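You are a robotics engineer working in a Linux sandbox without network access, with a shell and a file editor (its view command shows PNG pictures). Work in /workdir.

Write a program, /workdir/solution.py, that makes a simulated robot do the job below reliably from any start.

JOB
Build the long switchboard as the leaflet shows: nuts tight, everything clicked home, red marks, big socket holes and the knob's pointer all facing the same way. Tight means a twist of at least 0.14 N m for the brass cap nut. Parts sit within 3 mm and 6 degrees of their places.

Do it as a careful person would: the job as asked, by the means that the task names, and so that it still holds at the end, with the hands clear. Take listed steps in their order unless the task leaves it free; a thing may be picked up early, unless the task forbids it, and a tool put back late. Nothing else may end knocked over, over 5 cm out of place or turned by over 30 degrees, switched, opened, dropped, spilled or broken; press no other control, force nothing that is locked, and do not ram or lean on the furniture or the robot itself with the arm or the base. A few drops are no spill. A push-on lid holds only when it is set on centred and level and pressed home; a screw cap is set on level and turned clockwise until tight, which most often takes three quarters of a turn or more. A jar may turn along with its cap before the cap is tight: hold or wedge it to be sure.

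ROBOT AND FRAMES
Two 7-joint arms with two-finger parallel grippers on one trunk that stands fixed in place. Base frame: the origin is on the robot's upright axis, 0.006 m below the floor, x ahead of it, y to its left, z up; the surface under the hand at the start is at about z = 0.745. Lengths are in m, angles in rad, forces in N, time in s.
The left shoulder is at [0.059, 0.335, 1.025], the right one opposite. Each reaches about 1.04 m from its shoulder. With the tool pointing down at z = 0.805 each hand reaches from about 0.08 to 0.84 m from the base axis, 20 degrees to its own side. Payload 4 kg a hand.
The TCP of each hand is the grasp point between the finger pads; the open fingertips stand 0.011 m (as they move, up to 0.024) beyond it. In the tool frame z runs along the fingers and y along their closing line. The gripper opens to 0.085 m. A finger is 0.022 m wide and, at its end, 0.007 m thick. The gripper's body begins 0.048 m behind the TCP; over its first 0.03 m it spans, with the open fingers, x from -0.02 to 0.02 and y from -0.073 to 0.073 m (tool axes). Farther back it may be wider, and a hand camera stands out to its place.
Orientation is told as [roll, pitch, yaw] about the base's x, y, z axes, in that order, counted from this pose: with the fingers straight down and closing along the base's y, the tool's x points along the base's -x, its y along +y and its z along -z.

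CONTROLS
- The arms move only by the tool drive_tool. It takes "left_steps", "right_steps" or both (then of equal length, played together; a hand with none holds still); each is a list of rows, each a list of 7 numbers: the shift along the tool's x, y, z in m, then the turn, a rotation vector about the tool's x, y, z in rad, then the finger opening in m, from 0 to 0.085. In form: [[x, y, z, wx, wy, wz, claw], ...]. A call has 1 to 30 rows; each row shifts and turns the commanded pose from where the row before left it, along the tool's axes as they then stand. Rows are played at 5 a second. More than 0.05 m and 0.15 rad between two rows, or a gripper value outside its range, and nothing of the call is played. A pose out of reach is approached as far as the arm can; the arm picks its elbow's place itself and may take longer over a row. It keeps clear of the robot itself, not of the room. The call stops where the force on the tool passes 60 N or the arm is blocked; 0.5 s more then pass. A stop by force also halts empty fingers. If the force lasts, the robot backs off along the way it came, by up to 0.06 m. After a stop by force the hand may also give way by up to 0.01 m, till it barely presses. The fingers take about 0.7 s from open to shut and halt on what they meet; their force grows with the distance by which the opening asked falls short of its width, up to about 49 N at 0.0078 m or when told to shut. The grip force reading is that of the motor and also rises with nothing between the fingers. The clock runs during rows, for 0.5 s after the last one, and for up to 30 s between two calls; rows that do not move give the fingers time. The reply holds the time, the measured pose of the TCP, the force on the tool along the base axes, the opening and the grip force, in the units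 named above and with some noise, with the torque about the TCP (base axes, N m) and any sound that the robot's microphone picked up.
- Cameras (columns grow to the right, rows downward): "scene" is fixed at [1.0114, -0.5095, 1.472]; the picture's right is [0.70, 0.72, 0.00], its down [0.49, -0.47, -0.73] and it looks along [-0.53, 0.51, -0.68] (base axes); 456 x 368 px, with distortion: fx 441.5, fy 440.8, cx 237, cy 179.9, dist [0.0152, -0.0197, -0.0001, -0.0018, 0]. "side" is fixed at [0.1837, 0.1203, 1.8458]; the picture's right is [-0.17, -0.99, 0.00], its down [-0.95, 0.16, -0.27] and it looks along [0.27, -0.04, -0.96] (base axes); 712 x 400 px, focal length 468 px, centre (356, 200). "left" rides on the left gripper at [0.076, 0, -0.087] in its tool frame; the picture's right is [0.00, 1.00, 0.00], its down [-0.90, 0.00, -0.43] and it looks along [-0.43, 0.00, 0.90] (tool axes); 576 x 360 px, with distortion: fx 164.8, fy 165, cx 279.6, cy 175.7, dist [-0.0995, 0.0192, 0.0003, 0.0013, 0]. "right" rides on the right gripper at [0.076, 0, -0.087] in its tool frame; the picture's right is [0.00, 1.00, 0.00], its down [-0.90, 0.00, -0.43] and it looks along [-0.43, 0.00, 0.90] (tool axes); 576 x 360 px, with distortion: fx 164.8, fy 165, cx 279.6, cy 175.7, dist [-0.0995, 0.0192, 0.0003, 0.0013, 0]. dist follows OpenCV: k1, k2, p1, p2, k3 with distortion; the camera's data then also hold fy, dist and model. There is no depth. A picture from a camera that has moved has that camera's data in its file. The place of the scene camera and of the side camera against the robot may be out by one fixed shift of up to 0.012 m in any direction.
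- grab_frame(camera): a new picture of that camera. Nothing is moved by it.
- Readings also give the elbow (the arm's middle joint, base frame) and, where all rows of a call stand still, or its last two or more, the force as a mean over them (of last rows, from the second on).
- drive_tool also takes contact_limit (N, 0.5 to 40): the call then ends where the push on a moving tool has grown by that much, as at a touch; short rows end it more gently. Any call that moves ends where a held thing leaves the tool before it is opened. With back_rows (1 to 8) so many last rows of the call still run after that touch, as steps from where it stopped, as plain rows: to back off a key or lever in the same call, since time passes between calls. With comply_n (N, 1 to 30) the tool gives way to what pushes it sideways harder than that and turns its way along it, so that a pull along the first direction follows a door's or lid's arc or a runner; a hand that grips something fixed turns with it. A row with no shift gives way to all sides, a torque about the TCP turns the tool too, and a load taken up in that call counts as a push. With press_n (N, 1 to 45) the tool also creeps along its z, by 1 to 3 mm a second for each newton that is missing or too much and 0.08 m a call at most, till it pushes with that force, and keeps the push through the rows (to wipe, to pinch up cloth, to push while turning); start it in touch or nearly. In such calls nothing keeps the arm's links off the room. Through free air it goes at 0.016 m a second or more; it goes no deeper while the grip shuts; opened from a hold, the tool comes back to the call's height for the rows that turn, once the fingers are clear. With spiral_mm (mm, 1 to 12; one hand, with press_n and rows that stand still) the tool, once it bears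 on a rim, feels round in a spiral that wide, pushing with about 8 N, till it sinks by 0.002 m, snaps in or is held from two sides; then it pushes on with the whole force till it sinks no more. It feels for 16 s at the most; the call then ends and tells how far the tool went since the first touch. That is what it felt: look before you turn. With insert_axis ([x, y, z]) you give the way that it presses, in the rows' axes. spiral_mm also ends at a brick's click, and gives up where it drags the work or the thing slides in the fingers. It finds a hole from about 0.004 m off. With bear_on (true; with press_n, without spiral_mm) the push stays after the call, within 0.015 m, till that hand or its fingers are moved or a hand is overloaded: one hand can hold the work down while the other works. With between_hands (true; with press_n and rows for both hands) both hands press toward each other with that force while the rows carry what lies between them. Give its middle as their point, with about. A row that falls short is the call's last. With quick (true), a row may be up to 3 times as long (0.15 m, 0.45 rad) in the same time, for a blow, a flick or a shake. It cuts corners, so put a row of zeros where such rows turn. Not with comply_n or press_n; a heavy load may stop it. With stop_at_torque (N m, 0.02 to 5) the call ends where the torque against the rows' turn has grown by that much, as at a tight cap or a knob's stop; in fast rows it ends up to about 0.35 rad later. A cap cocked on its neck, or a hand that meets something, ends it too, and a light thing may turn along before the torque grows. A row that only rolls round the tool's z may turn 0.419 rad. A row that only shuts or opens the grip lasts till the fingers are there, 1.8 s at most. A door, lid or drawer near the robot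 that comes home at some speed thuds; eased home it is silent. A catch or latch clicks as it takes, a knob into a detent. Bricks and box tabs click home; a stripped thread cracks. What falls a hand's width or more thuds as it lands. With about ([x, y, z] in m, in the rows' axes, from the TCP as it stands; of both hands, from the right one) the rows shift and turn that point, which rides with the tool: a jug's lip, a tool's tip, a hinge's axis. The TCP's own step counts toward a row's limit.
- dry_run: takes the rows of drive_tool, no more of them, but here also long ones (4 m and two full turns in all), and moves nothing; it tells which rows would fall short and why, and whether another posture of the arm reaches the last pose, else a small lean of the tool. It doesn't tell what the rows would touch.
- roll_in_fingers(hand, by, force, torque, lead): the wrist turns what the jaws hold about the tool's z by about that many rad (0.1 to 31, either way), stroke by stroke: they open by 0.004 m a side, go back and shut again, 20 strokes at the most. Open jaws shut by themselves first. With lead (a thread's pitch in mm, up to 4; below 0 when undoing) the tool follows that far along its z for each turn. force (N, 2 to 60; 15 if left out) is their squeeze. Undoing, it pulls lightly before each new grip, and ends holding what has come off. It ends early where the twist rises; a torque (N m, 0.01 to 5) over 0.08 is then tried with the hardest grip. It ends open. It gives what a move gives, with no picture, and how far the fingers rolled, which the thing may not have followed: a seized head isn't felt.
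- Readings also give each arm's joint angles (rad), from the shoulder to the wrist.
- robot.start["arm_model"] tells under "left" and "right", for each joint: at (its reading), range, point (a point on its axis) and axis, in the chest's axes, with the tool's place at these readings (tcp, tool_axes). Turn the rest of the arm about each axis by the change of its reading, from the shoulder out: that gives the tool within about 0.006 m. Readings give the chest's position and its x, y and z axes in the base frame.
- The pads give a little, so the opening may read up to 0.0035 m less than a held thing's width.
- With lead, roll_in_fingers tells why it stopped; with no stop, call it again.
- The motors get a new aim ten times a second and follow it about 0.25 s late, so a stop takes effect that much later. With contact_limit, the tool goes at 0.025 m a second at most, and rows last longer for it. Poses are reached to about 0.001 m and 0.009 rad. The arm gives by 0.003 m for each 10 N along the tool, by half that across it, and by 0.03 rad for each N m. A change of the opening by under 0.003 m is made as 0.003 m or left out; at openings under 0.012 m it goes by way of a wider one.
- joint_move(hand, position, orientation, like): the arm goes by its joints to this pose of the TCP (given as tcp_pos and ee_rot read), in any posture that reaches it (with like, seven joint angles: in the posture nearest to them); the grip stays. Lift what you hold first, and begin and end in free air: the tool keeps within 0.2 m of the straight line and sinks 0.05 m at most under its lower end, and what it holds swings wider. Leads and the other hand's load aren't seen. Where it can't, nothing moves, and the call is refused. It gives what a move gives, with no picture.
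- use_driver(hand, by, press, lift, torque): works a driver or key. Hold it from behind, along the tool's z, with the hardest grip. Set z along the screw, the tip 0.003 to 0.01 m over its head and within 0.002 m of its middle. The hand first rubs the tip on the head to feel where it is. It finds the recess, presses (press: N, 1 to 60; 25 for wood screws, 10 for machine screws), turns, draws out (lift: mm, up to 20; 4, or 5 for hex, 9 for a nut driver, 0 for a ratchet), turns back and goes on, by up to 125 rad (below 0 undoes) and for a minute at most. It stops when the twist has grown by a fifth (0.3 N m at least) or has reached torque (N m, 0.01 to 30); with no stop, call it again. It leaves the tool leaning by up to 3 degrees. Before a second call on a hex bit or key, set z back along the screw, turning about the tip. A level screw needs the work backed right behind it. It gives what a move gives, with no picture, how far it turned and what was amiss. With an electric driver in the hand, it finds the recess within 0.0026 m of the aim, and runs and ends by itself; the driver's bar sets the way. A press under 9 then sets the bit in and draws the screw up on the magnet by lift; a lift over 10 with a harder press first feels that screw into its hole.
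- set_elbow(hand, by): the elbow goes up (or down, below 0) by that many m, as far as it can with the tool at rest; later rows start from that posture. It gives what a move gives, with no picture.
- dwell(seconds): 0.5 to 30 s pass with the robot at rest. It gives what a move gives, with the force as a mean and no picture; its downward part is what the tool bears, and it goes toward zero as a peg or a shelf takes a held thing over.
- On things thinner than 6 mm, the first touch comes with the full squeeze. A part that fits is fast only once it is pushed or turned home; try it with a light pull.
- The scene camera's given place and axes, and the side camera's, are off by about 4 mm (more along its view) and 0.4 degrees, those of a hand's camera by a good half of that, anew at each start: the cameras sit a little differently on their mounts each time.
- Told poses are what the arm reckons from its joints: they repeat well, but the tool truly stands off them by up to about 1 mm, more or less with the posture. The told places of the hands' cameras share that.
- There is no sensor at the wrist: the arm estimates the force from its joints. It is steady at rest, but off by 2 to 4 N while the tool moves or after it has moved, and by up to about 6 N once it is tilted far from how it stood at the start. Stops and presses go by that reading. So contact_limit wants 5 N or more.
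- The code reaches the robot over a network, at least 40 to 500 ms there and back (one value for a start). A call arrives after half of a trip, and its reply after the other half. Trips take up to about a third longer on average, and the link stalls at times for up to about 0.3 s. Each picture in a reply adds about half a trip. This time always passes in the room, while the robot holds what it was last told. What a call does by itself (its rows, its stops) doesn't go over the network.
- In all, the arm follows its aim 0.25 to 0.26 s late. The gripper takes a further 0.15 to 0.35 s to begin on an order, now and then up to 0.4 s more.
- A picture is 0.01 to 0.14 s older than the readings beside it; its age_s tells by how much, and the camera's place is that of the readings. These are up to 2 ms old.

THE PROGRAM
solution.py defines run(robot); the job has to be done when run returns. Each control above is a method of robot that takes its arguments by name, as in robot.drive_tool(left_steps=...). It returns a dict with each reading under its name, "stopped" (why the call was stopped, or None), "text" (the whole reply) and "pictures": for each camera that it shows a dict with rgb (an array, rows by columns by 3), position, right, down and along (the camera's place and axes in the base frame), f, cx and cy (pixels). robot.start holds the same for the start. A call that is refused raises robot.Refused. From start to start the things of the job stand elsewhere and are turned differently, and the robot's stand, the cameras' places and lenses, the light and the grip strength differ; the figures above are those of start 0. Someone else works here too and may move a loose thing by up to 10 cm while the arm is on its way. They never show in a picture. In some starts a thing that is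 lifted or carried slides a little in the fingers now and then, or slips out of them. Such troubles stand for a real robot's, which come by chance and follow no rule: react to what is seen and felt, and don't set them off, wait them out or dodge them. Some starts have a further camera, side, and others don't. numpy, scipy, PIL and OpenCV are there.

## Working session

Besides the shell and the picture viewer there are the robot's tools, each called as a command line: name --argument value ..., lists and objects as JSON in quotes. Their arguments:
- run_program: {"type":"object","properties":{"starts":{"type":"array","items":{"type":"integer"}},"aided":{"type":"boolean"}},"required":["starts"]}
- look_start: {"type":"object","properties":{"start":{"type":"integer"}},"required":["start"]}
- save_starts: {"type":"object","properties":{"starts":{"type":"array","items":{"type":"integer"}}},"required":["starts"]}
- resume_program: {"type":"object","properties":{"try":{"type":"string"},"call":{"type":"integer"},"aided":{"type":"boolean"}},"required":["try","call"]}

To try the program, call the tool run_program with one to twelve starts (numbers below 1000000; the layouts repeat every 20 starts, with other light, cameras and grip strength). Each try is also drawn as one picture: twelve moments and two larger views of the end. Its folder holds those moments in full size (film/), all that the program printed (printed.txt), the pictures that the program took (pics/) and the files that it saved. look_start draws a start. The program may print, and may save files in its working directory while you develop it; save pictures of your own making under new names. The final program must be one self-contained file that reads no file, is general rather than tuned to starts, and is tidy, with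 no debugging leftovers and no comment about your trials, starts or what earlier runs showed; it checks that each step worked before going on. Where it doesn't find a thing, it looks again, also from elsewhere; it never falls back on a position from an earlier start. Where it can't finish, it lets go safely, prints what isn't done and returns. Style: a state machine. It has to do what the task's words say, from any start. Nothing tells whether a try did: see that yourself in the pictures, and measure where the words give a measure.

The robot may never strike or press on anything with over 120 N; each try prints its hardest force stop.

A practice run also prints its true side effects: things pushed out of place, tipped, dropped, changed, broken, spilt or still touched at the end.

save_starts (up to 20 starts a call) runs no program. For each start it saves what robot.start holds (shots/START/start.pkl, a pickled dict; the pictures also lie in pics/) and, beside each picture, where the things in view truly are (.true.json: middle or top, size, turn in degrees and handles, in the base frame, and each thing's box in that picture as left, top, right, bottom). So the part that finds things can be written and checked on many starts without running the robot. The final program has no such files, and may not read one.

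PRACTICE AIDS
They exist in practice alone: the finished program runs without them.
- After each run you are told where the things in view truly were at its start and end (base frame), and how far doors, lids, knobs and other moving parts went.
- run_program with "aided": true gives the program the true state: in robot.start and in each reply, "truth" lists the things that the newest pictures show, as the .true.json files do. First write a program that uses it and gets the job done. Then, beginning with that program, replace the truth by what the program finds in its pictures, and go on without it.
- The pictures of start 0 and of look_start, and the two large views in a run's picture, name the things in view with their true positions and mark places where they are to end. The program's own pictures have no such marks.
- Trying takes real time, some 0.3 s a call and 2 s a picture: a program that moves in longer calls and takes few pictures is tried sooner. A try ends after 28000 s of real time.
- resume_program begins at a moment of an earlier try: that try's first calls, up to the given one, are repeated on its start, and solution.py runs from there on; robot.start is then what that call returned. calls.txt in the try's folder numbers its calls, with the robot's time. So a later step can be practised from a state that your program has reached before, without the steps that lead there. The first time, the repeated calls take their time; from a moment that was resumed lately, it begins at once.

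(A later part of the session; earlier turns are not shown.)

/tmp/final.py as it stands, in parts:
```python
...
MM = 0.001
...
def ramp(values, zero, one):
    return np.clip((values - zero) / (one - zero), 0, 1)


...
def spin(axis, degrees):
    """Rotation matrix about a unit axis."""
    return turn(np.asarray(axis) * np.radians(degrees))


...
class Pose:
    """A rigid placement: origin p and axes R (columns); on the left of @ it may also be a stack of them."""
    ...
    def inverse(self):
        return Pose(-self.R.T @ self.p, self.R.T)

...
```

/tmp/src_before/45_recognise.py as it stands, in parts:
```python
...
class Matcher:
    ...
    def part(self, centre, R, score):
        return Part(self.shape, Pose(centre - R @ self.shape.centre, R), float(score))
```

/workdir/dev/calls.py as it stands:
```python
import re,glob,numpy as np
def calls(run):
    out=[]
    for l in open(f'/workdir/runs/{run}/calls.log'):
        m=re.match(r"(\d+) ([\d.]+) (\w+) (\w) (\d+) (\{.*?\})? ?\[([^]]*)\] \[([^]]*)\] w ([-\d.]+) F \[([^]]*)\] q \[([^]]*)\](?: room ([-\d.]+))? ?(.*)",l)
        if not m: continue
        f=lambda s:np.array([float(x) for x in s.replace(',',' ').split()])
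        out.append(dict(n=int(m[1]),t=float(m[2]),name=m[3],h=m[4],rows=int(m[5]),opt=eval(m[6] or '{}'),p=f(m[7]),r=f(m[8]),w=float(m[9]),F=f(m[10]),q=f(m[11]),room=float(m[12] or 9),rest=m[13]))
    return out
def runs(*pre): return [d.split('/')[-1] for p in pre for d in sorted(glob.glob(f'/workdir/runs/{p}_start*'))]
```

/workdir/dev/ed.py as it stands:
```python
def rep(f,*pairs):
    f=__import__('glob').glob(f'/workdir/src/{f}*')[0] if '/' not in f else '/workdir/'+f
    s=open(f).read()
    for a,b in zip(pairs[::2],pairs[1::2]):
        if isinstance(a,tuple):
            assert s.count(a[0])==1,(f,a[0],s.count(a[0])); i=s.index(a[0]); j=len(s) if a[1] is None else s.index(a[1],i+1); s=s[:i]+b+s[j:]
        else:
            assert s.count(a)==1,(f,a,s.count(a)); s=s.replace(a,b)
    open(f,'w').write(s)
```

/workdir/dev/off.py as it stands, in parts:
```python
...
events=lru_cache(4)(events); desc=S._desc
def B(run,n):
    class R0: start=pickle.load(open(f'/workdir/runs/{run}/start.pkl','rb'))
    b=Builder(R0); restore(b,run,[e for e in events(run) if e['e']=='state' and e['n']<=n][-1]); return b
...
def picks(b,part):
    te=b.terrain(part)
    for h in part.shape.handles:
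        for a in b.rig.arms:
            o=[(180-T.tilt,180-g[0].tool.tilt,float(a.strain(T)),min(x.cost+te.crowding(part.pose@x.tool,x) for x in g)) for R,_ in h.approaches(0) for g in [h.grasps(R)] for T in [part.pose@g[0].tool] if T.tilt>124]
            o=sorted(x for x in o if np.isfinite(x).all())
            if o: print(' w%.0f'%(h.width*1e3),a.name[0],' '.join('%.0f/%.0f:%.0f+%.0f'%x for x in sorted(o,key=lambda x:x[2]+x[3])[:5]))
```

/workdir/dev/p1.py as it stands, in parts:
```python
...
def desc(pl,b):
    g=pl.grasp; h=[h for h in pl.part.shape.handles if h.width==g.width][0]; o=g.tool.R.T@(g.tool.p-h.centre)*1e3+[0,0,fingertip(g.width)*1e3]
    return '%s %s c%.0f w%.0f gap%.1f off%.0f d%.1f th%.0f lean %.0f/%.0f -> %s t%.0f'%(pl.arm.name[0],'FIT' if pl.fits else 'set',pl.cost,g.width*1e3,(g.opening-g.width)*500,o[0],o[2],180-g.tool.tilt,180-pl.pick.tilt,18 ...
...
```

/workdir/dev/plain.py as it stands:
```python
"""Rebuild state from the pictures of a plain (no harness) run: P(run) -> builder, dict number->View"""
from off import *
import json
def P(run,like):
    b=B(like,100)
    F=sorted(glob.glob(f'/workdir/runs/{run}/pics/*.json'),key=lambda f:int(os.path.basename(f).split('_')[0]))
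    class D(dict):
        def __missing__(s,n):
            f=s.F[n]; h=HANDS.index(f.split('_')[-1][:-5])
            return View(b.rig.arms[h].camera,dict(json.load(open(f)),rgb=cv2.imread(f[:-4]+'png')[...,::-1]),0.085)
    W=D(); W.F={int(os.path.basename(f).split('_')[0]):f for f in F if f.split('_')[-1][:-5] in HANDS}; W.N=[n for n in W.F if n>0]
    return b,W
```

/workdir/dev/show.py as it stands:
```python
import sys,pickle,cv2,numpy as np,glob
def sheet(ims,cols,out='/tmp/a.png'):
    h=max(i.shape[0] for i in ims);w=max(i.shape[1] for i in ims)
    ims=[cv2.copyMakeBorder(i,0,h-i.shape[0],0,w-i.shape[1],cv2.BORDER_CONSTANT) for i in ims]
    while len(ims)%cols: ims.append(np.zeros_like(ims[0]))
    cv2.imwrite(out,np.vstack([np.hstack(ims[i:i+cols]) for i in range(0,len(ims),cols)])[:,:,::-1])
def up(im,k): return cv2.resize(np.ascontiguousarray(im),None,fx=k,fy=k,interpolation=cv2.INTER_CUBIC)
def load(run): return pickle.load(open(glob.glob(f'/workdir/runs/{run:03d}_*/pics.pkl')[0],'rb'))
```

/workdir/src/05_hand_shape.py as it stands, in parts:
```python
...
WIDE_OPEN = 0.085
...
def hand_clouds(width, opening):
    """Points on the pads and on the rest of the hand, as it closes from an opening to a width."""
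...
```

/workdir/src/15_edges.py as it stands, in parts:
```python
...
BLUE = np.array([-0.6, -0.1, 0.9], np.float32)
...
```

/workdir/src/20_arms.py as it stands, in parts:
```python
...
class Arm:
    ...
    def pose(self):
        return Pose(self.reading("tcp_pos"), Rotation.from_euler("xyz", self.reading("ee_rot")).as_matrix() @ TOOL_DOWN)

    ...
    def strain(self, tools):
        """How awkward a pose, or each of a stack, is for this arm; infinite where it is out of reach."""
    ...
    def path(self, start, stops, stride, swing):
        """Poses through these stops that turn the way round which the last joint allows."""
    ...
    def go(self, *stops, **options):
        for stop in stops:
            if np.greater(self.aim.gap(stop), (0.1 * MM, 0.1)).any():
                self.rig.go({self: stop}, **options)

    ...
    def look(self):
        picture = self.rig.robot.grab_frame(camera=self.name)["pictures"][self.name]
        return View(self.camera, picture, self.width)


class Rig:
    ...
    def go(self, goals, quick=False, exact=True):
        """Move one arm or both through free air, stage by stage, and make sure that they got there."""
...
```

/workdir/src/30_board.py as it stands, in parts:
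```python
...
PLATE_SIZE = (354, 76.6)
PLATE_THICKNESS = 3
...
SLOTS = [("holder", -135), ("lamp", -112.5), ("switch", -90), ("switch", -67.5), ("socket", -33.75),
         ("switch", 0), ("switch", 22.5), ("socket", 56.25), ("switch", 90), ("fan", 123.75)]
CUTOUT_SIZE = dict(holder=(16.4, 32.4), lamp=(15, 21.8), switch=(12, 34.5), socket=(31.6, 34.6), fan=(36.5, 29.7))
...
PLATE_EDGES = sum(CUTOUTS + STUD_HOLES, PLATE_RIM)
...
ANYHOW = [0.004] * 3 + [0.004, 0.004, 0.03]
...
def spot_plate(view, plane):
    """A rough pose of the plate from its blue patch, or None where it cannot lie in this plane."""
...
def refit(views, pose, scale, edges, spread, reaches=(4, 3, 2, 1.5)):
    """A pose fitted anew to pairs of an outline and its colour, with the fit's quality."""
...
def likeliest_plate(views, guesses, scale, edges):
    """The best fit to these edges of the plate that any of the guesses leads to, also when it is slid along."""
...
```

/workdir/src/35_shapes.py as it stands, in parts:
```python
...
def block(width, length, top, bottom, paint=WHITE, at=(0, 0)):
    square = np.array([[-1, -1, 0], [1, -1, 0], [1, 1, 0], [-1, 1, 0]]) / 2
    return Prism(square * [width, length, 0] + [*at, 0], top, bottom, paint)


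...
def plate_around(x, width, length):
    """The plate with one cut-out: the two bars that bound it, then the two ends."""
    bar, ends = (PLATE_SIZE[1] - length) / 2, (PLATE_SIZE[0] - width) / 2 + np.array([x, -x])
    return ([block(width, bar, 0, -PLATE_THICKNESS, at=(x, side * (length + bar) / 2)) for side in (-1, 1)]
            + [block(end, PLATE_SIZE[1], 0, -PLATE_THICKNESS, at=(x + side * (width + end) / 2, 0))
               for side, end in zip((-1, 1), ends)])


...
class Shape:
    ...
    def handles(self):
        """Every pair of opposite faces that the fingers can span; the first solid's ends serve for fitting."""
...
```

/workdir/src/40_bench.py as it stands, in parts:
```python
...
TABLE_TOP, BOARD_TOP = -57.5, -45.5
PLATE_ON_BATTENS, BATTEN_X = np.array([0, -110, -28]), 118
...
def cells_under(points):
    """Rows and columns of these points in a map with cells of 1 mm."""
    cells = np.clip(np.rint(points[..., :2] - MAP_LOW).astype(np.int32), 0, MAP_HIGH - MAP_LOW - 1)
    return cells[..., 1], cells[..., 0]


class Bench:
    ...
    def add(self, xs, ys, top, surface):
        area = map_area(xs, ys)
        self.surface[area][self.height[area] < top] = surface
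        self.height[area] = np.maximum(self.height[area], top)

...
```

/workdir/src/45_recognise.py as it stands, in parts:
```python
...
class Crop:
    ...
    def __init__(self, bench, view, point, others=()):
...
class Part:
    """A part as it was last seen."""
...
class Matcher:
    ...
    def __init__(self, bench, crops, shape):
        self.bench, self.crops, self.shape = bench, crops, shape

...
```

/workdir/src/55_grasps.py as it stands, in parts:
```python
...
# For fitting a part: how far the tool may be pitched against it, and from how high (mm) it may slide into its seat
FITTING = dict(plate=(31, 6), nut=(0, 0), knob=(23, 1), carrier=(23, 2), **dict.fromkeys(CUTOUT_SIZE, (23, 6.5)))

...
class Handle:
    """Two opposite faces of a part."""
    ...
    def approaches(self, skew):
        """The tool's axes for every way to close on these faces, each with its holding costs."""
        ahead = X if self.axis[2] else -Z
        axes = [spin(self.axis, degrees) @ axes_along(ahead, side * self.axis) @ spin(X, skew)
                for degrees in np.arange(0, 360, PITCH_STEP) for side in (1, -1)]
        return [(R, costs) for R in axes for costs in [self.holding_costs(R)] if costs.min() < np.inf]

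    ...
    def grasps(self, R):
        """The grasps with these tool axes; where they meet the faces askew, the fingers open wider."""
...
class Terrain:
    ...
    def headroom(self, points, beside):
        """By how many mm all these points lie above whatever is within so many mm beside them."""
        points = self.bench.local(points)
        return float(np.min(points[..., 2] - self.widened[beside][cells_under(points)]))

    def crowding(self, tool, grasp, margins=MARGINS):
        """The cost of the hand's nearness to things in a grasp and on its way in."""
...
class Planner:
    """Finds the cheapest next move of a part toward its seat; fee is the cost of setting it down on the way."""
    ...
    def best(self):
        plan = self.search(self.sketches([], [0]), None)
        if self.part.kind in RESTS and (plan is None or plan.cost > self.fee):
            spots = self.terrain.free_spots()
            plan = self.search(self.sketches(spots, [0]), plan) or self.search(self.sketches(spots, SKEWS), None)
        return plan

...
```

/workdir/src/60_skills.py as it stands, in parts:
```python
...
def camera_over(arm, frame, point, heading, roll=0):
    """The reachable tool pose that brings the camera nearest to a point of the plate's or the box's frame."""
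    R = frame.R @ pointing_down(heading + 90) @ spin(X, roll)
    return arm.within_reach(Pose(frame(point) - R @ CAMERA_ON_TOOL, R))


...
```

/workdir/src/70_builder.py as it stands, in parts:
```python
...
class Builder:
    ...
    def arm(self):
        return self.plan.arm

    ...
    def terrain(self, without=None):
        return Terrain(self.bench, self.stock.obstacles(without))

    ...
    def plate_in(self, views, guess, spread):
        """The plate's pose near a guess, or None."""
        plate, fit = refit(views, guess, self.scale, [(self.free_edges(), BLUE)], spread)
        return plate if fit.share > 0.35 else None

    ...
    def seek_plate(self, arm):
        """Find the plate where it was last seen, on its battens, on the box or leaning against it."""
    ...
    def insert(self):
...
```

View /tmp/a.png

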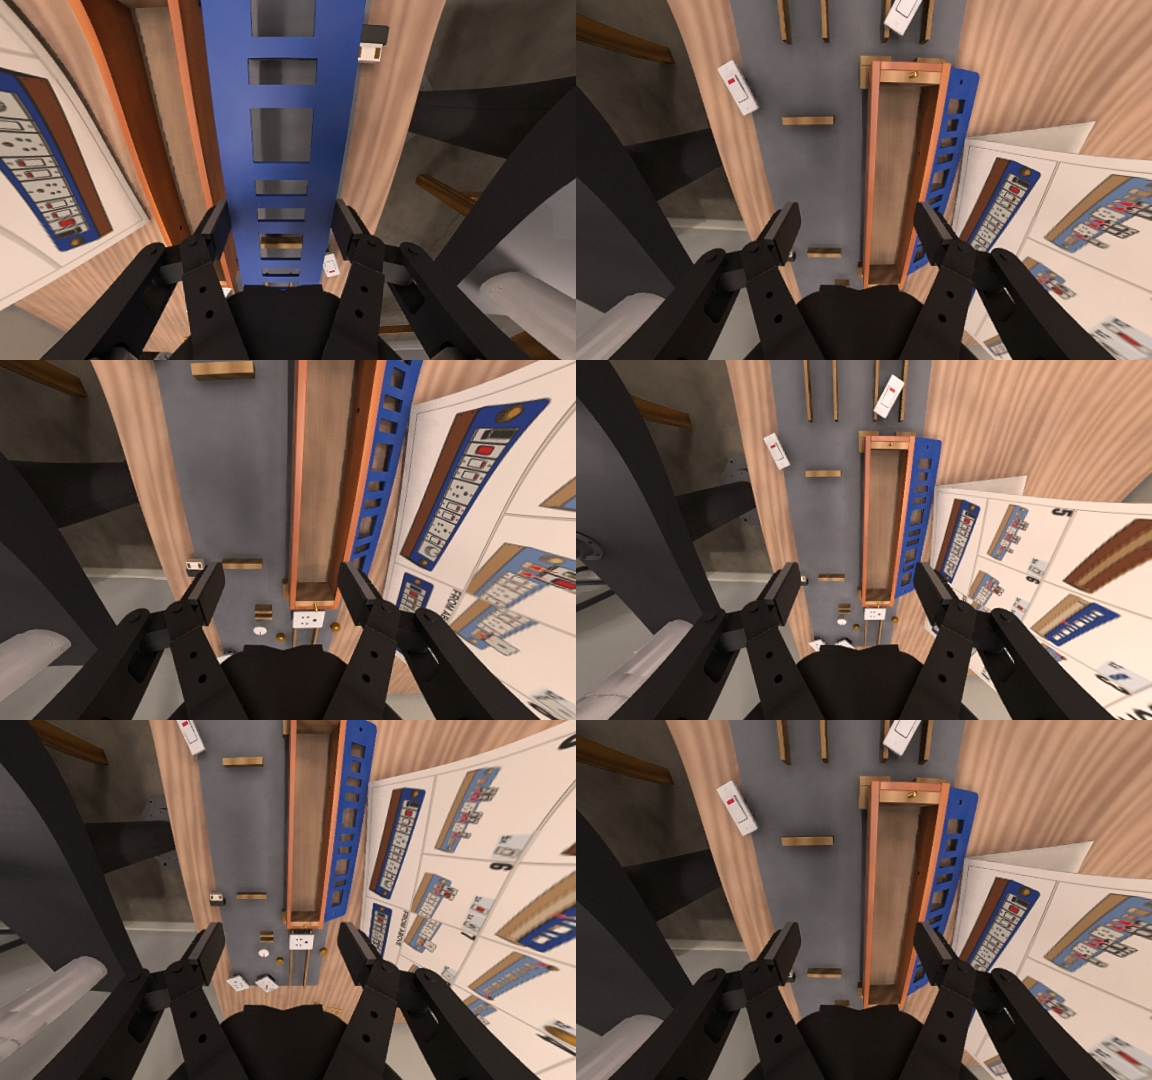

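```bash
cd /workdir && cat /tmp/g1.txt; sed -n 72,112p src/35_shapes.py; cat > dev/s5.py <<'E'
from plain import *
b,W=P('045_start231','046_start231')
b2=B('046_start231',80); print(b2.job)
vs=[W[n] for n in (121,123,126,128)]
g=[b.bench.pose(0,71,-37)@Pose(R=spin(X,-t)) for t in (15,28,40)]
p=likeliest_plate(vs,g,b.scale,PLATE_EDGES); p,fit=refit(vs,p,b.scale,[(PLATE_EDGES,BLUE)],ANYHOW); print(six(b.bench.box.inverse@p),fit.share,fit.matched,b.scale)
b=b2; part=Part(b.stock.shapes['plate'],p); picks(b,part)
pl=Planner(b.rig.arms,b.terrain(),part,b.seat,10).best(); print(pl and desc(pl,b))
print([ (y,b.bench.height[cells_under(np.array([-30,y,0.]))]) for y in range(90,200,15)])
E
python dev/s5.py
```

```text
180.0 n3 150 bad 8 {'switch': 1393, 'lamp': 1395, 'holder': 1504, 'socket': 2741, 'fan': 2550, 'knob': 735, 'nut': 416, 'carrier': 839}
   nut t90 278/314 d2 y-0 t0 | switch t70 605/494 d2 y-4 t-14 | holder t79 835/868 d1 y-2 t101 | holder t79 759/823 d7 y1 t76 | nut t0 443/897 d0 y-0 t0 | knob t0 748/752 d1 y-0 t0 | switch t70 1058/750 d1 y179 t0 | switch t70 1029/844 d1 y179 t0
    return Prism(ring(20 if diameter > 10 else 8) * diameter / 2 + [*at, 0], top, bottom, paint)


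def module(width, *rest):
    return [block(width, 55, 0, -FLANGE), *rest]


def plate_around(x, width, length):
    """The plate with one cut-out: the two bars that bound it, then the two ends."""
    bar, ends = (PLATE_SIZE[1] - length) / 2, (PLATE_SIZE[0] - width) / 2 + np.array([x, -x])
    return ([block(width, bar, 0, -PLATE_THICKNESS, at=(x, side * (length + bar) / 2)) for side in (-1, 1)]
            + [block(end, PLATE_SIZE[1], 0, -PLATE_THICKNESS, at=(x + side * (width + end) / 2, 0))
               for side, end in zip((-1, 1), ends)])


FLANGE = 4.3
SOLIDS = dict(
    plate=plate_around(SLOTS[4][1], *CUTOUT_SIZE["socket"]),
    switch=module(21.9, block(11.3, 33.7, -FLANGE, -14.5), block(13, 26, 1.8, 0), block(10, 2, -14.5, -20.8),
                  *(block(6, 6, -14.5, -20.8, BRASS, (0, y)) for y in (-9.5, 9.5))),
    lamp=module(21.9, block(14.2, 21, -FLANGE, -20.8), block(13, 21, 2.8, 0, RED)),
    holder=module(21.9, block(15.6, 31.6, -FLANGE, -20.8), block(10, 25.5, 0.2, 0, SPOT)),
    socket=module(44.2, block(31, 34, -FLANGE, -14.5), block(26, 28, -14.5, -20.8)),
    fan=module(44.2, block(35.7, 29, -FLANGE, -20.8, DARK), disc(5.8, 12.6, 0)),
    knob=[disc(26, 0, -15.7)],
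    nut=[disc(18.8, -1.7, -12.3, BRASS), disc(13, 0, -13.7, BRASS)],
    carrier=[block(13.7, 31.4, 0, -13, DARK), block(9.3, 25, -13, -27.6),
             *(block(9.7, 4.5, -16.5, -25, BRASS, (0, y)) for y in (-8.7, 8.7))])

# Small dark spots and red tints that tell the sides apart: (paint, x, y, z, facing up or down, weight)
MARKS = dict(
    switch=[(TINT, x, 10, 2.8, 1, 40) for x in (-3, 0, 3)] + [(SPOT, 0, y, -20.8, -1, 60) for y in (-9.5, 9.5)],
    holder=[(SPOT, 0, y, 0.2, 1, 50) for y in (-3, 0, 3)],
    socket=[(HOLE, x, y, 0, 1, 90) for x, y in ((0, 11.5), (-9, -1.7), (9, -1.7), (-8.2, -10.5), (8.2, -10.5))],
    fan=[(SPOT, x, y, 0, 1, 30) for x, y in ((0, 17), (15, 8), (15, -8.5), (0, -16), (-15, -8.5),
                                             (-5, -22), (0, -22), (5, -22))],
    knob=[(TINT, 0, y, 0, 1, 70) for y in (4, 7, 10)] + [(HOLE, 0, 0, -15.7, -1, 150)],
    nut=[(HOLE, 0, 0, -13.7, -1, 80)])

# The tilts at which each part can rest on level ground
RESTS = dict(switch=(0, 70, 180), lamp=(0, 76, 180), holder=(0, 79, 180), socket=(0, 65, 180), fan=(0, 74),
plate at +0 mm
[ -1.4  70.1 -35.9 -31.3  -0.1   0.2] 0.5699815837937385 619 0.9809701725023723
None
[(90, np.float32(-57.5)), (105, np.float32(-57.5)), (120, np.float32(-57.5)), (135, np.float32(-29.549511)), (150, np.float32(-2.812274)), (165, np.float32(23.924963)), (180, np.float32(50.6622)), (195, np.float32(77.39944))]
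```

```bash
cd /workdir && sed -n '/^class Arm/,$p' src/20_arms.py
```

```text
class Arm:
    """One arm: its readings, its camera and its moves."""

    def __init__(self, rig, name):
        self.rig, self.name = rig, name
        self.side = 1 if name == "left" else -1
        model = rig.readings["arm_model"][name]
        shoulder, elbow, wrist = np.array(model["point"])[1::2]
        self.shoulder = shoulder + rig.readings["chest position"]
        upper, fore, self.hand = np.linalg.norm(np.diff([shoulder, elbow, wrist, model["tcp"]], axis=0), axis=1)
        self.limbs = upper, fore
        folded = np.sqrt(upper ** 2 + fore ** 2 + 2 * upper * fore * np.cos(model["range"][3][1]))
        self.span = (folded + 0.02, upper + fore - 0.013)
        self.shunned = []
        self.camera = Camera(rig.readings["pictures"][name], self.pose)
        self.opening = WIDE_OPEN
        self.aim = self.pose

    def reading(self, key):
        return np.array(self.rig.readings[f"{self.name}_{key}"])

    @property
    def pose(self):
        return Pose(self.reading("tcp_pos"), Rotation.from_euler("xyz", self.reading("ee_rot")).as_matrix() @ TOOL_DOWN)

    @property
    def width(self):
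        return float(np.clip(self.reading("grip_width"), 0, WIDE_OPEN))

    @property
    def holding(self):
        return self.opening == 0 and self.width > 3 * MM

    def to_wrist(self, p, R):
        return p - self.hand * R[..., 2] - self.shoulder

    def room(self, points):
        """How far points lie short of the table's end on this arm's side, beyond which the room is not free."""
        return (FREE_LEFT if self.side > 0 else FREE_RIGHT) + self.side * self.rig.table.inverse(points)[..., 0]

    def hand_room(self, tools):
        return np.minimum(self.room(tools.p), self.room(tools.p - self.hand * tools.R[..., 2])) - HAND_ROOM

    def winding(self, p, R):
        """The heading at which the last joint stands mid-range, and how far this pose is from it."""
        reach = self.to_wrist(p, R)
        middle = np.arctan2(reach[..., 1], reach[..., 0]) + np.pi
        return middle, wrapped(heading_of(R) - middle)

    def strain(self, tools):
        """How awkward a pose, or each of a stack, is for this arm; infinite where it is out of reach."""
        reach = self.to_wrist(tools.p, tools.R)
        distance = np.linalg.norm(reach, axis=-1)
        raised = np.linalg.norm(reach + 0.05 * Z, axis=-1)
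        spare = np.minimum(np.minimum(distance, raised) - self.span[0], self.span[1] - np.maximum(distance, raised))
        wound = np.abs(self.winding(tools.p, tools.R)[1])
        across = -np.minimum(self.side * tools.p[..., 1], self.side * (reach + self.shoulder)[..., 1])
        elbow = sum(self.elbow_circle(tools)[:2])
        bend = np.sum(unit(np.cross(np.cross(Z, reach), self.shoulder + reach - elbow)) * tools.R[..., 2], -1)
        elbow_room = self.room(elbow) - 0.14 * ramp(bend, 0.25, 0.1)
        cost = ((np.arccos(np.clip(-tools.R[..., 2, 2], -1, 1)) / 0.45) ** 2 + 2 * ramp(spare, 0.04, 0)
                + 0.2 * wound + 5 * ramp(wound, 2, WINDING_LIMIT) + 3 * ramp(across, -0.2, ACROSS_LIMIT)
                + 6 * ramp(bend, 0.3, -0.2) + 6 * ramp(elbow_room, 0.2, ELBOW_ROOM) + 30 * (spare < 0))
        possible = ((spare > -REACH_RESERVE) & (wound < WINDING_LIMIT) & (across < ACROSS_LIMIT)
                    & (self.hand_room(tools) > 0) & (elbow_room > ELBOW_ROOM))
        for pose in self.shunned:
            possible &= (np.linalg.norm(tools.p - pose.p, axis=-1) > 0.05) | (np.sum(tools.R * pose.R, (-1, -2)) < 2.97)
        return np.where(possible, cost, np.inf)

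    def within_reach(self, tool):
        """A pose moved level until it is over the table and the arm reaches it with its upper arm leaning forward."""
        reach, (upper, fore) = self.to_wrist(tool.p, tool.R), self.limbs
        level = np.linalg.norm(reach[:2])
        least = max((fore + 0.06) ** 2 - (upper - reach[2]) ** 2, 0.2 ** 2)
        limits = np.sqrt(np.maximum(np.add(self.span, [0.01, 0]) ** 2 - reach[2] ** 2, least))
        tool = tool.shifted(reach * [1, 1, 0] * (np.clip(level, *limits) / level - 1))
        return tool.shifted(self.rig.table.R[:, 0] * self.side * max(-self.hand_room(tool), 0))

    def path(self, start, stops, stride, swing):
        """Poses through these stops that turn the way round which the last joint allows."""
        middle, wound = self.winding(start.p, start.R)
        joint = -self.side * self.reading("joint angles")[6] if start is self.aim else wound
        here = np.r_[start.p, lean_of(start.R), middle + joint + wrapped(wound - joint)]
        for stop in stops:
            way = np.r_[stop.p, lean_of(stop.R), sum(self.winding(stop.p, stop.R))] - here
            count = int(max(np.linalg.norm(way[:3]) / stride, (np.linalg.norm(way[3:6]) + abs(way[6])) / swing)) + 1
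            for _ in range(count):
                here = here + way / count
                yield Pose(here[:3], turn(here[3:6]) @ turn(Z * here[6]) @ TOOL_DOWN)

    def rows(self, stops, stride=0.045, swing=0.14):
        poses = [self.aim, *self.path(self.aim, stops, stride, swing)]
        steps = [last.inverse @ pose for last, pose in zip(poses, poses[1:])]
        return [[*map(float, step.p), *map(float, turn_vector(step.R)), self.opening] for step in steps]

    def elbow_circle(self, tools):
        """The circle on which the elbow can swing in each pose: its middle, its upward and its outward radius."""
        reach, (upper, fore) = self.to_wrist(tools.p, tools.R), self.limbs
        distance = np.linalg.norm(reach, axis=-1, keepdims=True)
        along = (upper ** 2 - fore ** 2 + distance ** 2) / (2 * distance)
        leftward = unit(np.cross(Z, reach)) * np.sqrt(np.maximum(upper ** 2 - along ** 2, 1e-4))
        return self.shoulder + along * unit(reach), np.cross(unit(reach), leftward), self.side * leftward

    def swivel(self):
        middle, upward, outward = self.elbow_circle(self.pose)
        return np.arctan2(*np.array([outward, upward]) @ (self.reading("elbow") - middle))

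    def raise_elbow(self):
        """Bring the elbow back up where it has drifted far aside or toward the table's end."""
        if not -0.7 < self.swivel() < 0.12 + 0.58 * ramp(self.room(self.reading("elbow")), ELBOW_ROOM, 0.25):
            self.rig.call("set_elbow", hand=self.name, by=0.3)
            self.aim = self.pose

    def rise_clear(self):
        self.go(self.within_reach(self.pose.shifted(Z * max(TABLE_HEIGHT + 0.16 - self.pose.p[2], 0))), exact=False)

    def untangle(self):
        """Bring an arm whose shoulder or wrist has wound round and bends the wrong way back to its usual posture."""
        joints = self.reading("joint angles")
        if np.any((joints[[1, 5]] < 0) & (np.abs(joints[[2, 4]]) > 1.5)):
            place = [0.48, 0.28 * self.side, TABLE_HEIGHT + 0.25]
            self.rise_clear()
            self.go(self.within_reach(Pose(place, self.pose.R)), exact=False)
            with suppress(Setback):
                self.rig.call("joint_move", hand=self.name, position=place, orientation=[0, 0, np.pi],
                              like=USUAL_POSTURE)
            self.aim = self.pose

    def stage_toward(self, goal):
        """The farthest pose on the way to a goal up to which the elbow stays clear, however it drifts."""
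        self.raise_elbow()
        if np.less(self.aim.gap(goal), (0.04, 10)).all():
            return goal
        poses = list(self.path(self.aim, [goal], 0.03, 0.13))[:-1] + [goal]
        shift, degrees = self.aim.gap(poses[0])
        drift = (2 * shift + np.radians(degrees) / 2) * np.arange(1, len(poses) + 1)
        swivels = self.swivel() + np.outer(np.linspace(-1, 1, 9), drift)[..., None]
        middle, upward, outward = self.elbow_circle(stacked(poses))
        elbows = middle + np.cos(swivels) * upward + np.sin(swivels) * outward
        clear = np.all((self.room(elbows) > ELBOW_ROOM) & (elbows[..., 2] > self.rig.table.p[2] + 0.15), 0)
        return poses[max(np.argmin(np.r_[clear[:28], False]) - 1, 0)]

    def first_out_of_reach(self, stops):
        """The first pose on the way through these stops that the robot says it would not reach, or None."""
        self.raise_elbow()
        for stride, swing in ((0.15, 0.5), (0.3, 1.0), (1.0, 2.0)):
            rows = self.rows(stops, stride, swing)
            if len(rows) <= 30:
                break
        try:
            answer = self.rig.robot.dry_run(**{f"{self.name}_steps": rows})["text"]
        except self.rig.robot.Refused:
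            return None
        short = re.search(r"fall short: row (\d+)", answer)
        return short and list(self.path(self.aim, stops, stride, swing))[int(short[1]) - 1]

    def rest(self, count):
        return [[0.0] * 6 + [self.opening]] * count

    def follow(self, rows):
        """Keep track of the commanded pose, which the next rows start from, with the readings as a check."""
        for row in rows:
            self.aim = self.aim @ Pose(row[:3], turn(row[3:6]))
        pose = self.pose
        astray = self.rig.readings["stopped"] or np.greater(pose.gap(self.aim), AIM_TOLERANCE).any()
        trust = 1.0 if astray else 0.3 if np.any(rows, 0)[:6].any() else 0.0
        self.aim = self.aim.toward(pose, trust)

    def drive(self, rows, **options):
        return self.rig.drive({self: rows}, **options)

    def go(self, *stops, **options):
        for stop in stops:
            if np.greater(self.aim.gap(stop), (0.1 * MM, 0.1)).any():
                self.rig.go({self: stop}, **options)

    def feel(self, goal, stride=3 * MM, force=6.0):
        """Creep toward a pose; tells whether a touch stopped the tool."""
        if self.drive(self.rows([goal], stride, 0.03), contact_limit=force)["stopped"]:
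            return True
        self.aim = goal
        return False

    def press(self, force, way=-Z, **options):
        """Push one way and keep pushing; what exceeds the robot's own press is added by driving deeper."""
        axis = (unit(way) @ self.pose.R).tolist()
        self.drive(self.rest(5), press_n=min(force, MOST_PRESS), insert_axis=axis, **options)
        if force > MOST_PRESS and not self.rig.readings["stopped"]:
            self.drive(self.rows([self.aim.shifted(way * (force - MOST_PRESS) * GIVE_PER_NEWTON)], MM) + self.rest(2))

    def ease(self, force, way=-Z):
        """Take back a push, which leaves the commanded pose beyond the tool unless a stop ended it."""
        if not self.rig.readings["stopped"]:
            self.drive(self.rows([self.aim.shifted(-way * force * GIVE_PER_NEWTON)], 0.008) + self.rest(1))
        self.aim = self.pose

    def grip(self, opening):
        if opening != self.opening:
            self.opening = float(opening)
            self.drive(self.rest(3))

    def look(self):
        picture = self.rig.robot.grab_frame(camera=self.name)["pictures"][self.name]
        return View(self.camera, picture, self.width)


class Rig:
    """The robot with its two arms and its newest readings; the table's frame has its x along the table."""

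    def __init__(self, robot):
        self.robot = robot
        self.readings = robot.start
        self.clicks = 0
        self.table = TABLE_AHEAD
        self.arms = [Arm(self, name) for name in HANDS]

    def call(self, control, **arguments):
        try:
            self.readings = getattr(self.robot, control)(**arguments)
        except self.robot.Refused as refusal:
            raise Setback(f"{control} was refused: {refusal}") from None
        self.clicks += "snap" in str(self.readings.get("heard"))
        return self.readings

    def drive(self, rows, **options):
        """Play rows for one arm or both, as many as one call takes."""
        count = min(max(map(len, rows.values())), 30)
        rows = {arm: (own + arm.rest(count))[:count] for arm, own in rows.items()}
        holding = any(arm.holding for arm in rows)
        self.call("drive_tool", **{f"{arm.name}_steps": own for arm, own in rows.items()}, **options)
        for arm in self.arms:
            arm.follow(rows.get(arm, arm.rest(1)))
        if holding and LEFT_THE_TOOL in str(self.readings["stopped"]):
            raise Setback("it slipped out of the fingers")
        return self.readings

    def go(self, goals, quick=False, exact=True):
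        """Move one arm or both through free air, stage by stage, and make sure that they got there."""
        pace, misses = dict(stride=0.08, swing=0.26) if quick else {}, 0
        while goals:
            stages = {arm: arm.stage_toward(goal) for arm, goal in goals.items()}
            rows = {arm: arm.rows([stage], **pace) + arm.rest(1) for arm, stage in stages.items()}
            stopped = self.drive(rows, quick=quick)["stopped"]
            if stopped and LEFT_THE_TOOL not in stopped:
                raise Setback(stopped)
            short = [arm for arm, stage in stages.items() if np.greater(arm.pose.gap(stage), AIM_TOLERANCE).any()]
            misses += bool(short)
            if misses == 4:
                short[0].shunned.append(goals[short[0]])
                raise Setback("a pose was out of reach")
            goals = {arm: goal for arm, goal in goals.items() if (exact if arm in short else stages[arm] is not goal)}
```

```bash
cd /workdir && python - <<'E'
import sys; sys.path.insert(0,'dev')
from ed import rep
rep('35',('def plate_around','FLANGE = 4.3'),'''def plate_around(first, second, width, length):
    """The plate with two cut-outs: the stretch between them, the four bars that bound them, and the two ends."""
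    bar, end = (PLATE_SIZE[1] - length) / 2, (PLATE_SIZE[0] + width) / 2
    between, *ends = [block(b - a - width, PLATE_SIZE[1], 0, -PLATE_THICKNESS, at=((a + b) / 2, 0))
                      for a, b in ((first, second), (-end, first), (second, end))]
    bars = [block(width, bar, 0, -PLATE_THICKNESS, at=(x, side * (length + bar) / 2))
            for x in (first, second) for side in (-1, 1)]
    return [between, *bars, *ends]


''','plate_around(SLOTS[4][1], *CUTOUT_SIZE["socket"])','plate_around(*(x for kind, x in SLOTS if kind == "socket"), *CUTOUT_SIZE["socket"])',
'''            return [Handle(self, solids, Y, True) for solids in (self.solids, self.solids[:1], self.solids[1:2])]
''','''            between, *bars = self.solids[:3]
            return [Handle(self, self.solids, Y, True), Handle(self, [between], X, True, cost=7),
                    *(Handle(self, [bar], Y, True, cost=12) for bar in bars)]
''')
rep('55','def __init__(self, shape, solids, axis, for_fitting):','def __init__(self, shape, solids, axis, for_fitting, cost=0):',
'self.axis, self.for_fitting = axis, for_fitting','self.axis, self.for_fitting, self.cost = axis, for_fitting, cost',
'''        self.lopsided = 12 * (np.linalg.norm(self.centre - shape.centre) > 25 * MM)
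''','','+ self.lopsided','+ self.cost')
rep('70',('    def seek_plate','            if plate := self.plate_in(views, likeliest'),'''    def seek_plate(self, arm):
        """Find the plate where it was last seen, on its battens, on the box, or leaning against its front or back."""
        in_front = [self.bench.pose(*PLATE_ON_BATTENS)]
        in_front += [self.bench.pose(0, -38, 2) @ Pose(R=spin(X, tilt)) for tilt in (0, 25, 35, 45, 55, 65)]
        behind = [self.bench.pose(*spin(X, tilt) @ Y * 38 + [0, 37, TABLE_TOP + 2]) @ Pose(R=spin(X, -tilt))
                  for tilt in (0, 15, 30, 45, 60)]
        for height, (y, planes, rests) in product((0.17, 0.27), ((-0.05, in_front, []), (0.06, behind, behind))):
            views = []
            for x in (-0.14, -0.03):
                arm.go(camera_over(arm, self.bench.box, [x * arm.side, y, height], 180 + 90 * arm.side),
                       quick=True, exact=False)
                views.append(arm.look())
            guesses = [self.plate, *rests] + [spot_plate(view, plane) for view in views for plane in planes]
''')
E
python dev/s5.py; cat /tmp/g1.txt; cat > dev/s6.py <<'E'
from off import *
from calls import runs
# leaflet distance, default plate plan, and plans for plates behind the box, over all stored layouts
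seen=set()
for run in runs('041')+runs('038')+runs('037')+runs('031'):
    s=int(run.split('start')[1])%20
    if s in seen: continue
    seen.add(s); n=[e['n'] for e in events(run) if e['e']=='state' and e['state']=='PICK'][0]; b=B(run,n); te=b.terrain(); o=[]
    cloud=np.vstack(hand_clouds(WIDE_OPEN,WIDE_OPEN))
    room=min(te.headroom(camera_over(a,b.bench.box,[x*a.side,.06,.17],180+90*a.side)(cloud),10) for a in b.rig.arms for x in(-.14,-.03))
    for P in [b.plate]+[b.bench.pose(*spin(X,t)@Y*38+[0,37,TABLE_TOP+2])@Pose(R=spin(X,-t)) for t in(31,50)]+[b.bench.pose(0,-66,-21)@Pose(R=spin(X,38))]:
        pl=Planner(b.rig.arms,te,Part(b.stock.shapes['plate'],P),b.seat,10).best()
        o.append(pl and '%s c%.0f w%.0f th%.0f'%(pl.arm.name[0],pl.cost,pl.grasp.width*1e3,180-pl.grasp.tool.tilt))
    print(s,'x%.2f room %.0f'%(b.bench.box.p[0],room),o,flush=True)
E
python dev/s6.py
```

```text
plate at +0 mm
[ -1.4  70.1 -35.9 -31.3  -0.1   0.2] 0.5699815837937385 619 0.9809701725023723
 w57 l 14/45:1+13 6/38:3+11 21/52:2+17 14/45:6+13 21/52:7+17
 w57 r 21/52:4+17 21/52:9+17
None
[(90, np.float32(-57.5)), (105, np.float32(-57.5)), (120, np.float32(-57.5)), (135, np.float32(-29.549511)), (150, np.float32(-2.812274)), (165, np.float32(23.924963)), (180, np.float32(50.6622)), (195, np.float32(77.39944))]
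180.0 n3 150 bad 8 {'switch': 1393, 'lamp': 1395, 'holder': 1504, 'socket': 2741, 'fan': 2550, 'knob': 735, 'nut': 416, 'carrier': 839}
   nut t90 278/314 d2 y-0 t0 | switch t70 605/494 d2 y-4 t-14 | holder t79 835/868 d1 y-2 t101 | holder t79 759/823 d7 y1 t76 | nut t0 443/897 d0 y-0 t0 | knob t0 748/752 d1 y-0 t0 | switch t70 1058/750 d1 y179 t0 | switch t70 1029/844 d1 y179 t0
180.0 c3 150 bad 4 {'switch': 1391, 'lamp': 1376, 'holder': 1507, 'socket': 2719, 'fan': 2525, 'knob': 721, 'nut': 423, 'carrier': 790}
   nut t90 307/315 d2 y-0 t0 | switch t70 570/470 d2 y-3 t-13 | switch t10 1083/1039 d1 y0 t13 | switch t70 1012/728 d2 y180 t0
8 x0.72 room 75 ['l c10 w74 th15', None, None, 'r c21 w56 th8']
10 x0.72 room 74 ['l c9 w75 th15', None, None, 'l c20 w57 th8']Traceback (most recent call last):
  File "/workdir/dev/s6.py", line 8, in <module>
    seen.add(s); n=[e['n'] for e in events(run) if e['e']=='state' and e['state']=='PICK'][0]; b=B(run,n); te=b.terrain(); o=[]
                                    ~~~~~~^^^^^
  File "/tmp/solh_17353.py", line 2467, in events
FileNotFoundError: [Errno 2] No such file or directory: '/workdir/runs/038_start84/events.pkl'
```

```bash
cd /workdir && cat >> dev/s5.py <<'E'
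h=part.shape.handles[1]; te=b.terrain()
for R,c in h.approaches(0):
    g=h.grasps(R); T=part.pose@g[0].tool
    if T.tilt>150: print('lean %.0f th %.0f cam %+.0f'%(180-T.tilt,180-g[0].tool.tilt,(b.bench.box.R.T@T.R[:,0])[1]),[float(a.strain(T).round()) for a in b.rig.arms],c.min().round(),min(te.crowding(part.pose@x.tool,x) for x in g),[round(te.headroom(T(cl),3)) for cl in hand_clouds(g[0].width,g[0].opening)])
E
python dev/s5.py | tail -18; grep -n "WINDING_LIMIT *[,=]" src/20_arms.py | head -2; sed -n '/^def hand_clouds/,$p' src/05*
```

```text
None
[(90, np.float32(-57.5)), (105, np.float32(-57.5)), (120, np.float32(-57.5)), (135, np.float32(-29.549511)), (150, np.float32(-2.812274)), (165, np.float32(23.924963)), (180, np.float32(50.6622)), (195, np.float32(77.39944))]
lean 24 th 8 cam +1 [inf, inf] 8.0 inf [8, -78]
lean 24 th 8 cam -1 [inf, inf] 8.0 4.5 [8, 7]
lean 16 th 15 cam +1 [inf, inf] 8.0 inf [9, -47]
lean 16 th 15 cam -1 [inf, inf] 8.0 0 [9, 36]
lean 9 th 22 cam +1 [inf, inf] 8.0 inf [8, -14]
lean 9 th 22 cam -1 [inf, inf] 8.0 0 [8, 48]
lean 1 th 30 cam +1 [inf, inf] 7.0 0 [8, 20]
lean 1 th 30 cam -1 [inf, inf] 7.0 0 [8, 46]
lean 6 th 38 cam +1 [3.0, inf] 7.0 0 [10, 48]
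lean 6 th 38 cam -1 [inf, inf] 7.0 0 [10, 48]
lean 14 th 45 cam +1 [1.0, inf] 7.0 0 [9, 5]
lean 14 th 45 cam -1 [6.0, inf] 7.0 0 [9, 5]
lean 21 th 52 cam +1 [2.0, 4.0] 11.0 3.0 [8, 9]
lean 21 th 52 cam -1 [7.0, 9.0] 11.0 3.0 [8, 9]
lean 29 th 60 cam +1 [2.0, 3.0] 11.0 inf [8, -4]
lean 29 th 60 cam -1 [7.0, 8.0] 11.0 inf [8, -4]
8:WINDING_LIMIT = 2.7
def hand_clouds(width, opening):
    """Points on the pads and on the rest of the hand, as it closes from an opening to a width."""
    sweep = (opening - width) / 2 / MM
    rings = [section_corners(x, inner, outer + sweep * (inner > 0), z) for x, inner, outer, z in finger_sections(width)]
    pads = np.vstack([mantle(*pair, 4 * MM) for pair in zip(rings[:3], rings[1:])])
    links = [mantle(*pair, 12 * MM) for pair in zip(rings[3:], rings[4:])]
    blocks = [mantle(*(section_corners((right - left) / 2, 0, y, z) for z in zs), (26 if zs[0] < -150 else 14) * MM)
              + X * (left + right) / 2 * MM for left, right, y, *zs in HAND_BLOCKS]
    rest = np.vstack(links + blocks)
    return [np.vstack([half, half * [1, -1, 1]]) for half in (pads, rest)]
```

```bash
cd /workdir && sed -i 's/FITTING = dict(plate=(31, 6)/FITTING = dict(plate=(53, 6)/' src/55_grasps.py && sed -i "s/runs('038')+runs('037')+runs('031')/runs('025')+runs('023')+runs('028')+runs('020')/" dev/s6.py && python dev/s6.py; tail -4 /tmp/g1.txt
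```

```text
8 x0.72 room 75 ['l c10 w74 th15', 'l c50 w56 th52', None, 'r c21 w56 th8']
10 x0.72 room 74 ['l c9 w75 th15', 'l c50 w57 th52', None, 'l c20 w57 th8']
1 x0.54 room 75 ['l c3 w74 th0', 'l c16 w56 th22', 'l c23 w56 th30', 'l c15 w56 th15']
3 x0.50 room 76 ['l c3 w73 th0', 'l c19 w55 th22', 'l c27 w55 th22', 'r c15 w55 th8']
5 x0.57 room 75 ['l c3 w73 th0', 'l c24 w56 th30', 'l c40 w56 th45', 'l c15 w56 th15']
7 x0.63 room 72 ['l c4 w77 th0', 'l c30 w58 th38', 'l c44 w58 th52', 'l c15 w58 th8']
9 x0.48 room 72 ['l c3 w77 th0', 'l c13 w59 th15', 'l c18 w59 th22', 'r c15 w59 th8']
13 x0.57 room 75 ['r c2 w74 th0', 'r c15 w56 th22', 'r c27 w56 th30', 'r c15 w56 th15']
14 x0.46 room 75 ['l c3 w74 th0', 'r c21 w56 th30', 'l c26 w56 th22', 'r c15 w56 th8']
15 x0.59 room 71 ['r c3 w78 th0', 'r c18 w59 th22', 'r c36 w59 th45', 'r c15 w59 th15']
17 x0.57 room 75 ['r c2 w74 th0', 'l c46 w56 th38', 'r c24 w56 th30', 'r c15 w56 th22']
19 x0.59 room 73 ['r c4 w76 th0', 'r c21 w58 th30', 'r c37 w58 th45', 'l c14 w58 th8']
0 x0.58 room 73 ['l c4 w76 th0', 'l c18 w58 th22', 'l c35 w58 th45', 'l c14 w58 th8']
6 x0.59 room 75 ['l c3 w74 th0', 'l c17 w56 th22', 'l c36 w56 th45', 'r c14 w56 th8']
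11 x0.69 room 74 ['l c3 w75 th0', 'l c31 w57 th38', 'l c74 w57 th52', 'l c17 w57 th0']
12 x0.56 room 74 ['l c3 w74 th0', 'l c16 w57 th22', 'l c30 w57 th38', 'r c14 w57 th8']
16 x0.50 room 76 ['r c3 w73 th0', 'r c16 w56 th22', 'r c26 w56 th30', 'l c15 w56 th15']
18 x0.48 room 76 ['r c3 w73 th0', 'r c16 w56 th22', 'l c22 w56 th30', 'l c14 w56 th8']
2 x0.55 room 71 ['r c4 w78 th0', 'r c17 w59 th22', 'r c32 w59 th38', 'l c14 w59 th8']
4 x0.56 room 75 ['l c3 w74 th0', 'r c23 w56 th30', 'r c37 w56 th38', 'r c14 w56 th8']
180.0 c3 150 bad 4 {'switch': 1391, 'lamp': 1376, 'holder': 1507, 'socket': 2719, 'fan': 2525, 'knob': 721, 'nut': 423, 'carrier': 790}
   nut t90 307/315 d2 y-0 t0 | switch t70 570/470 d2 y-3 t-13 | switch t10 1083/1039 d1 y0 t13 | switch t70 1012/728 d2 y180 t0
180.0 n6 150 bad 8 {'switch': 1388, 'lamp': 1388, 'holder': 1507, 'socket': 2733, 'fan': 2549, 'knob': 739, 'nut': 419, 'carrier': 831}
   switch t70 597/485 d1 y-3 t-11 | holder t79 835/812 d1 y-1 t101 | holder t79 748/798 d7 y1 t76 | nut t0 439/893 d0 y-0 t0 | switch t10 1073/1063 d1 y1 t13 | knob t0 752/773 d1 y-0 t0 | switch t70 1055/750 d1 y179 t0 | knob t0 729/0 d1 y4 t0
```

```bash
cd /workdir && pkill -f "dev/g1.py"; python - <<'E'
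import sys; sys.path.insert(0,'dev')
from ed import rep
rep('10',('        """Lightness, yellowness','        return green, (red'),'''        """Lightness, yellowness and redness of each pixel, as logarithms against the grey kit board.

        Where the camera is so bright that it clips, the top of each channel is stretched up to the tone of white.
        """
        tones, top = (np.log((level + np.float32(8)) / (self.grey + 8)) for level in (rgb, 255))
        red, green, blue = np.moveaxis(tones + np.maximum(WHITE_TONE - top, 0) * ramp(tones, 0, top) ** 3, -1, 0)
''','def told_camera_pose','WHITE_TONE = 0.62\n\n\ndef told_camera_pose')
E
python dev/s1.py | tail -16 | cut -c1-170; python dev/g1.py 0 src s 046_start234 025_start48; python dev/g1.py 180 src s 025
```

```text
358 [ 423. -149.  -35.] (array([ 423., -156.,  -33.]), 0) {'switch': 1033, 'lamp': 1003, 'holder': 1083, 'socket': 2589, 'fan': 2168}
386 [301. -97. -35.] (array([300., -97., -32.]), 0) {'switch': 1219, 'lamp': 1035, 'holder': 1168, 'socket': 2759, 'fan': 2357}
425 [299. -96. -35.] (array([ 297., -105.,  -32.]), 0) {'switch': 1200, 'lamp': 1072, 'holder': 1051, 'socket': 2746, 'fan': 2286}
457 [300. -95. -35.] (array([302., -95., -26.]), 65) {'switch': 720, 'lamp': 694, 'holder': 745, 'socket': 1147, 'fan': 908, 'knob': 372}
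506 [301. -94. -35.] (array([301., -95., -26.]), 65) {'switch': 627, 'lamp': 661, 'holder': 737, 'socket': 1036, 'knob': 348}
533 [301. -91. -35.] (array([318., -84., -32.]), 0) {'switch': 1069, 'lamp': 1002, 'holder': 1079, 'socket': 2704, 'fan': 2284}
549 [318. -82. -35.] (array([318., -84., -32.]), 0) {'switch': 1217, 'lamp': 1034, 'holder': 1079, 'socket': 2762, 'fan': 2349}
579 [ 296. -119.  -35.] (array([ 305., -126.,  -26.]), 65) {'switch': 547, 'lamp': 620, 'holder': 670, 'socket': 1046, 'knob': 360}
598 [ 303. -122.  -35.] (array([ 305., -125.,  -26.]), 65) {'switch': 585, 'lamp': 513, 'holder': 566, 'socket': 977, 'knob': 241}
635 [301. -93. -35.] (array([307., -95., -32.]), 0) {'switch': 1209, 'lamp': 1032, 'holder': 1103, 'socket': 2776, 'fan': 2346}
667 [307. -95. -35.] (array([301., -89., -32.]), 0) {'switch': 985, 'lamp': 1031, 'holder': 1088, 'socket': 2704, 'fan': 2284}
701 [ 361. -125.  -35.] (array([ 337., -132.,  -33.]), 0) {'switch': 1135, 'lamp': 1053, 'holder': 1119, 'socket': 2391, 'fan': 2025}
720 [ 338. -132.  -35.] (array([ 337., -131.,  -33.]), 0) {'switch': 1080, 'lamp': 980, 'holder': 1016, 'socket': 2547, 'fan': 2123}
751 [300. -95. -35.] (array([306., -88., -33.]), 171) {'switch': 739, 'lamp': 717, 'holder': 813, 'socket': 1186, 'fan': 798, 'knob': 376}
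877 [296. -89. -35.] (array([301., -93., -26.]), 65) {'switch': 574, 'lamp': 637, 'holder': 657, 'socket': 1249, 'fan': 681, 'knob': 416}
888 [302. -92. -35.] (array([301., -93., -26.]), 65) {'switch': 496, 'lamp': 574, 'holder': 604, 'socket': 882, 'knob': 292}
046_start234 miss0 reads14 15s nuts [272, 321] extra [] []
025_start48 miss0 reads15 17s nuts [395, 404] extra [] []
025_start41 miss0 reads14 16s nuts [343, 318] extra [] []
025_start43 miss0 reads19 18s nuts [521, 435] extra [] []
025_start45 miss0 reads17 16s nuts [443, 353] extra [] []
025_start47 miss0 reads14 15s nuts [423, 395] extra [] []
025_start48 miss0 reads16 16s nuts [370, 423] extra [] []
025_start49 miss3 reads25 20s nuts [] extra [] ['nut t0@[ 250. -112.]->knob t0 d55', 'nut t0@[419.  43.]->socket t0 d123', 'switch t180@[-250.  119.]->switch t0 d122']
025_start50 miss0 reads20 17s nuts [499, 425] extra [] []
025_start53 miss0 reads14 14s nuts [403, 286] extra [] []
025_start54 miss3 reads27 22s nuts [] extra [] ['nut t0@[ 305. -199.]->carrier t117 d111', 'nut t0@[376. -62.]->knob t0 d78', 'switch t0@[-85.  78.]->switch t180 d206', 'switch t70@[-228. -227.]->switch t41 d6']
025_start55 miss0 reads16 17s nuts [471, 370] extra [] []
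025_start57 miss2 reads27 22s nuts [] extra [] ['nut t0@[435. -76.]->fan t0 d91', 'nut t0@[ 326. -164.]->socket t0 d90']
025_start59 miss0 reads14 14s nuts [388, 432] extra [] ['switch t0@[-333.   99.]->holder t148 d3', 'holder t24@[-214. -202.]->switch t23 d4']
```

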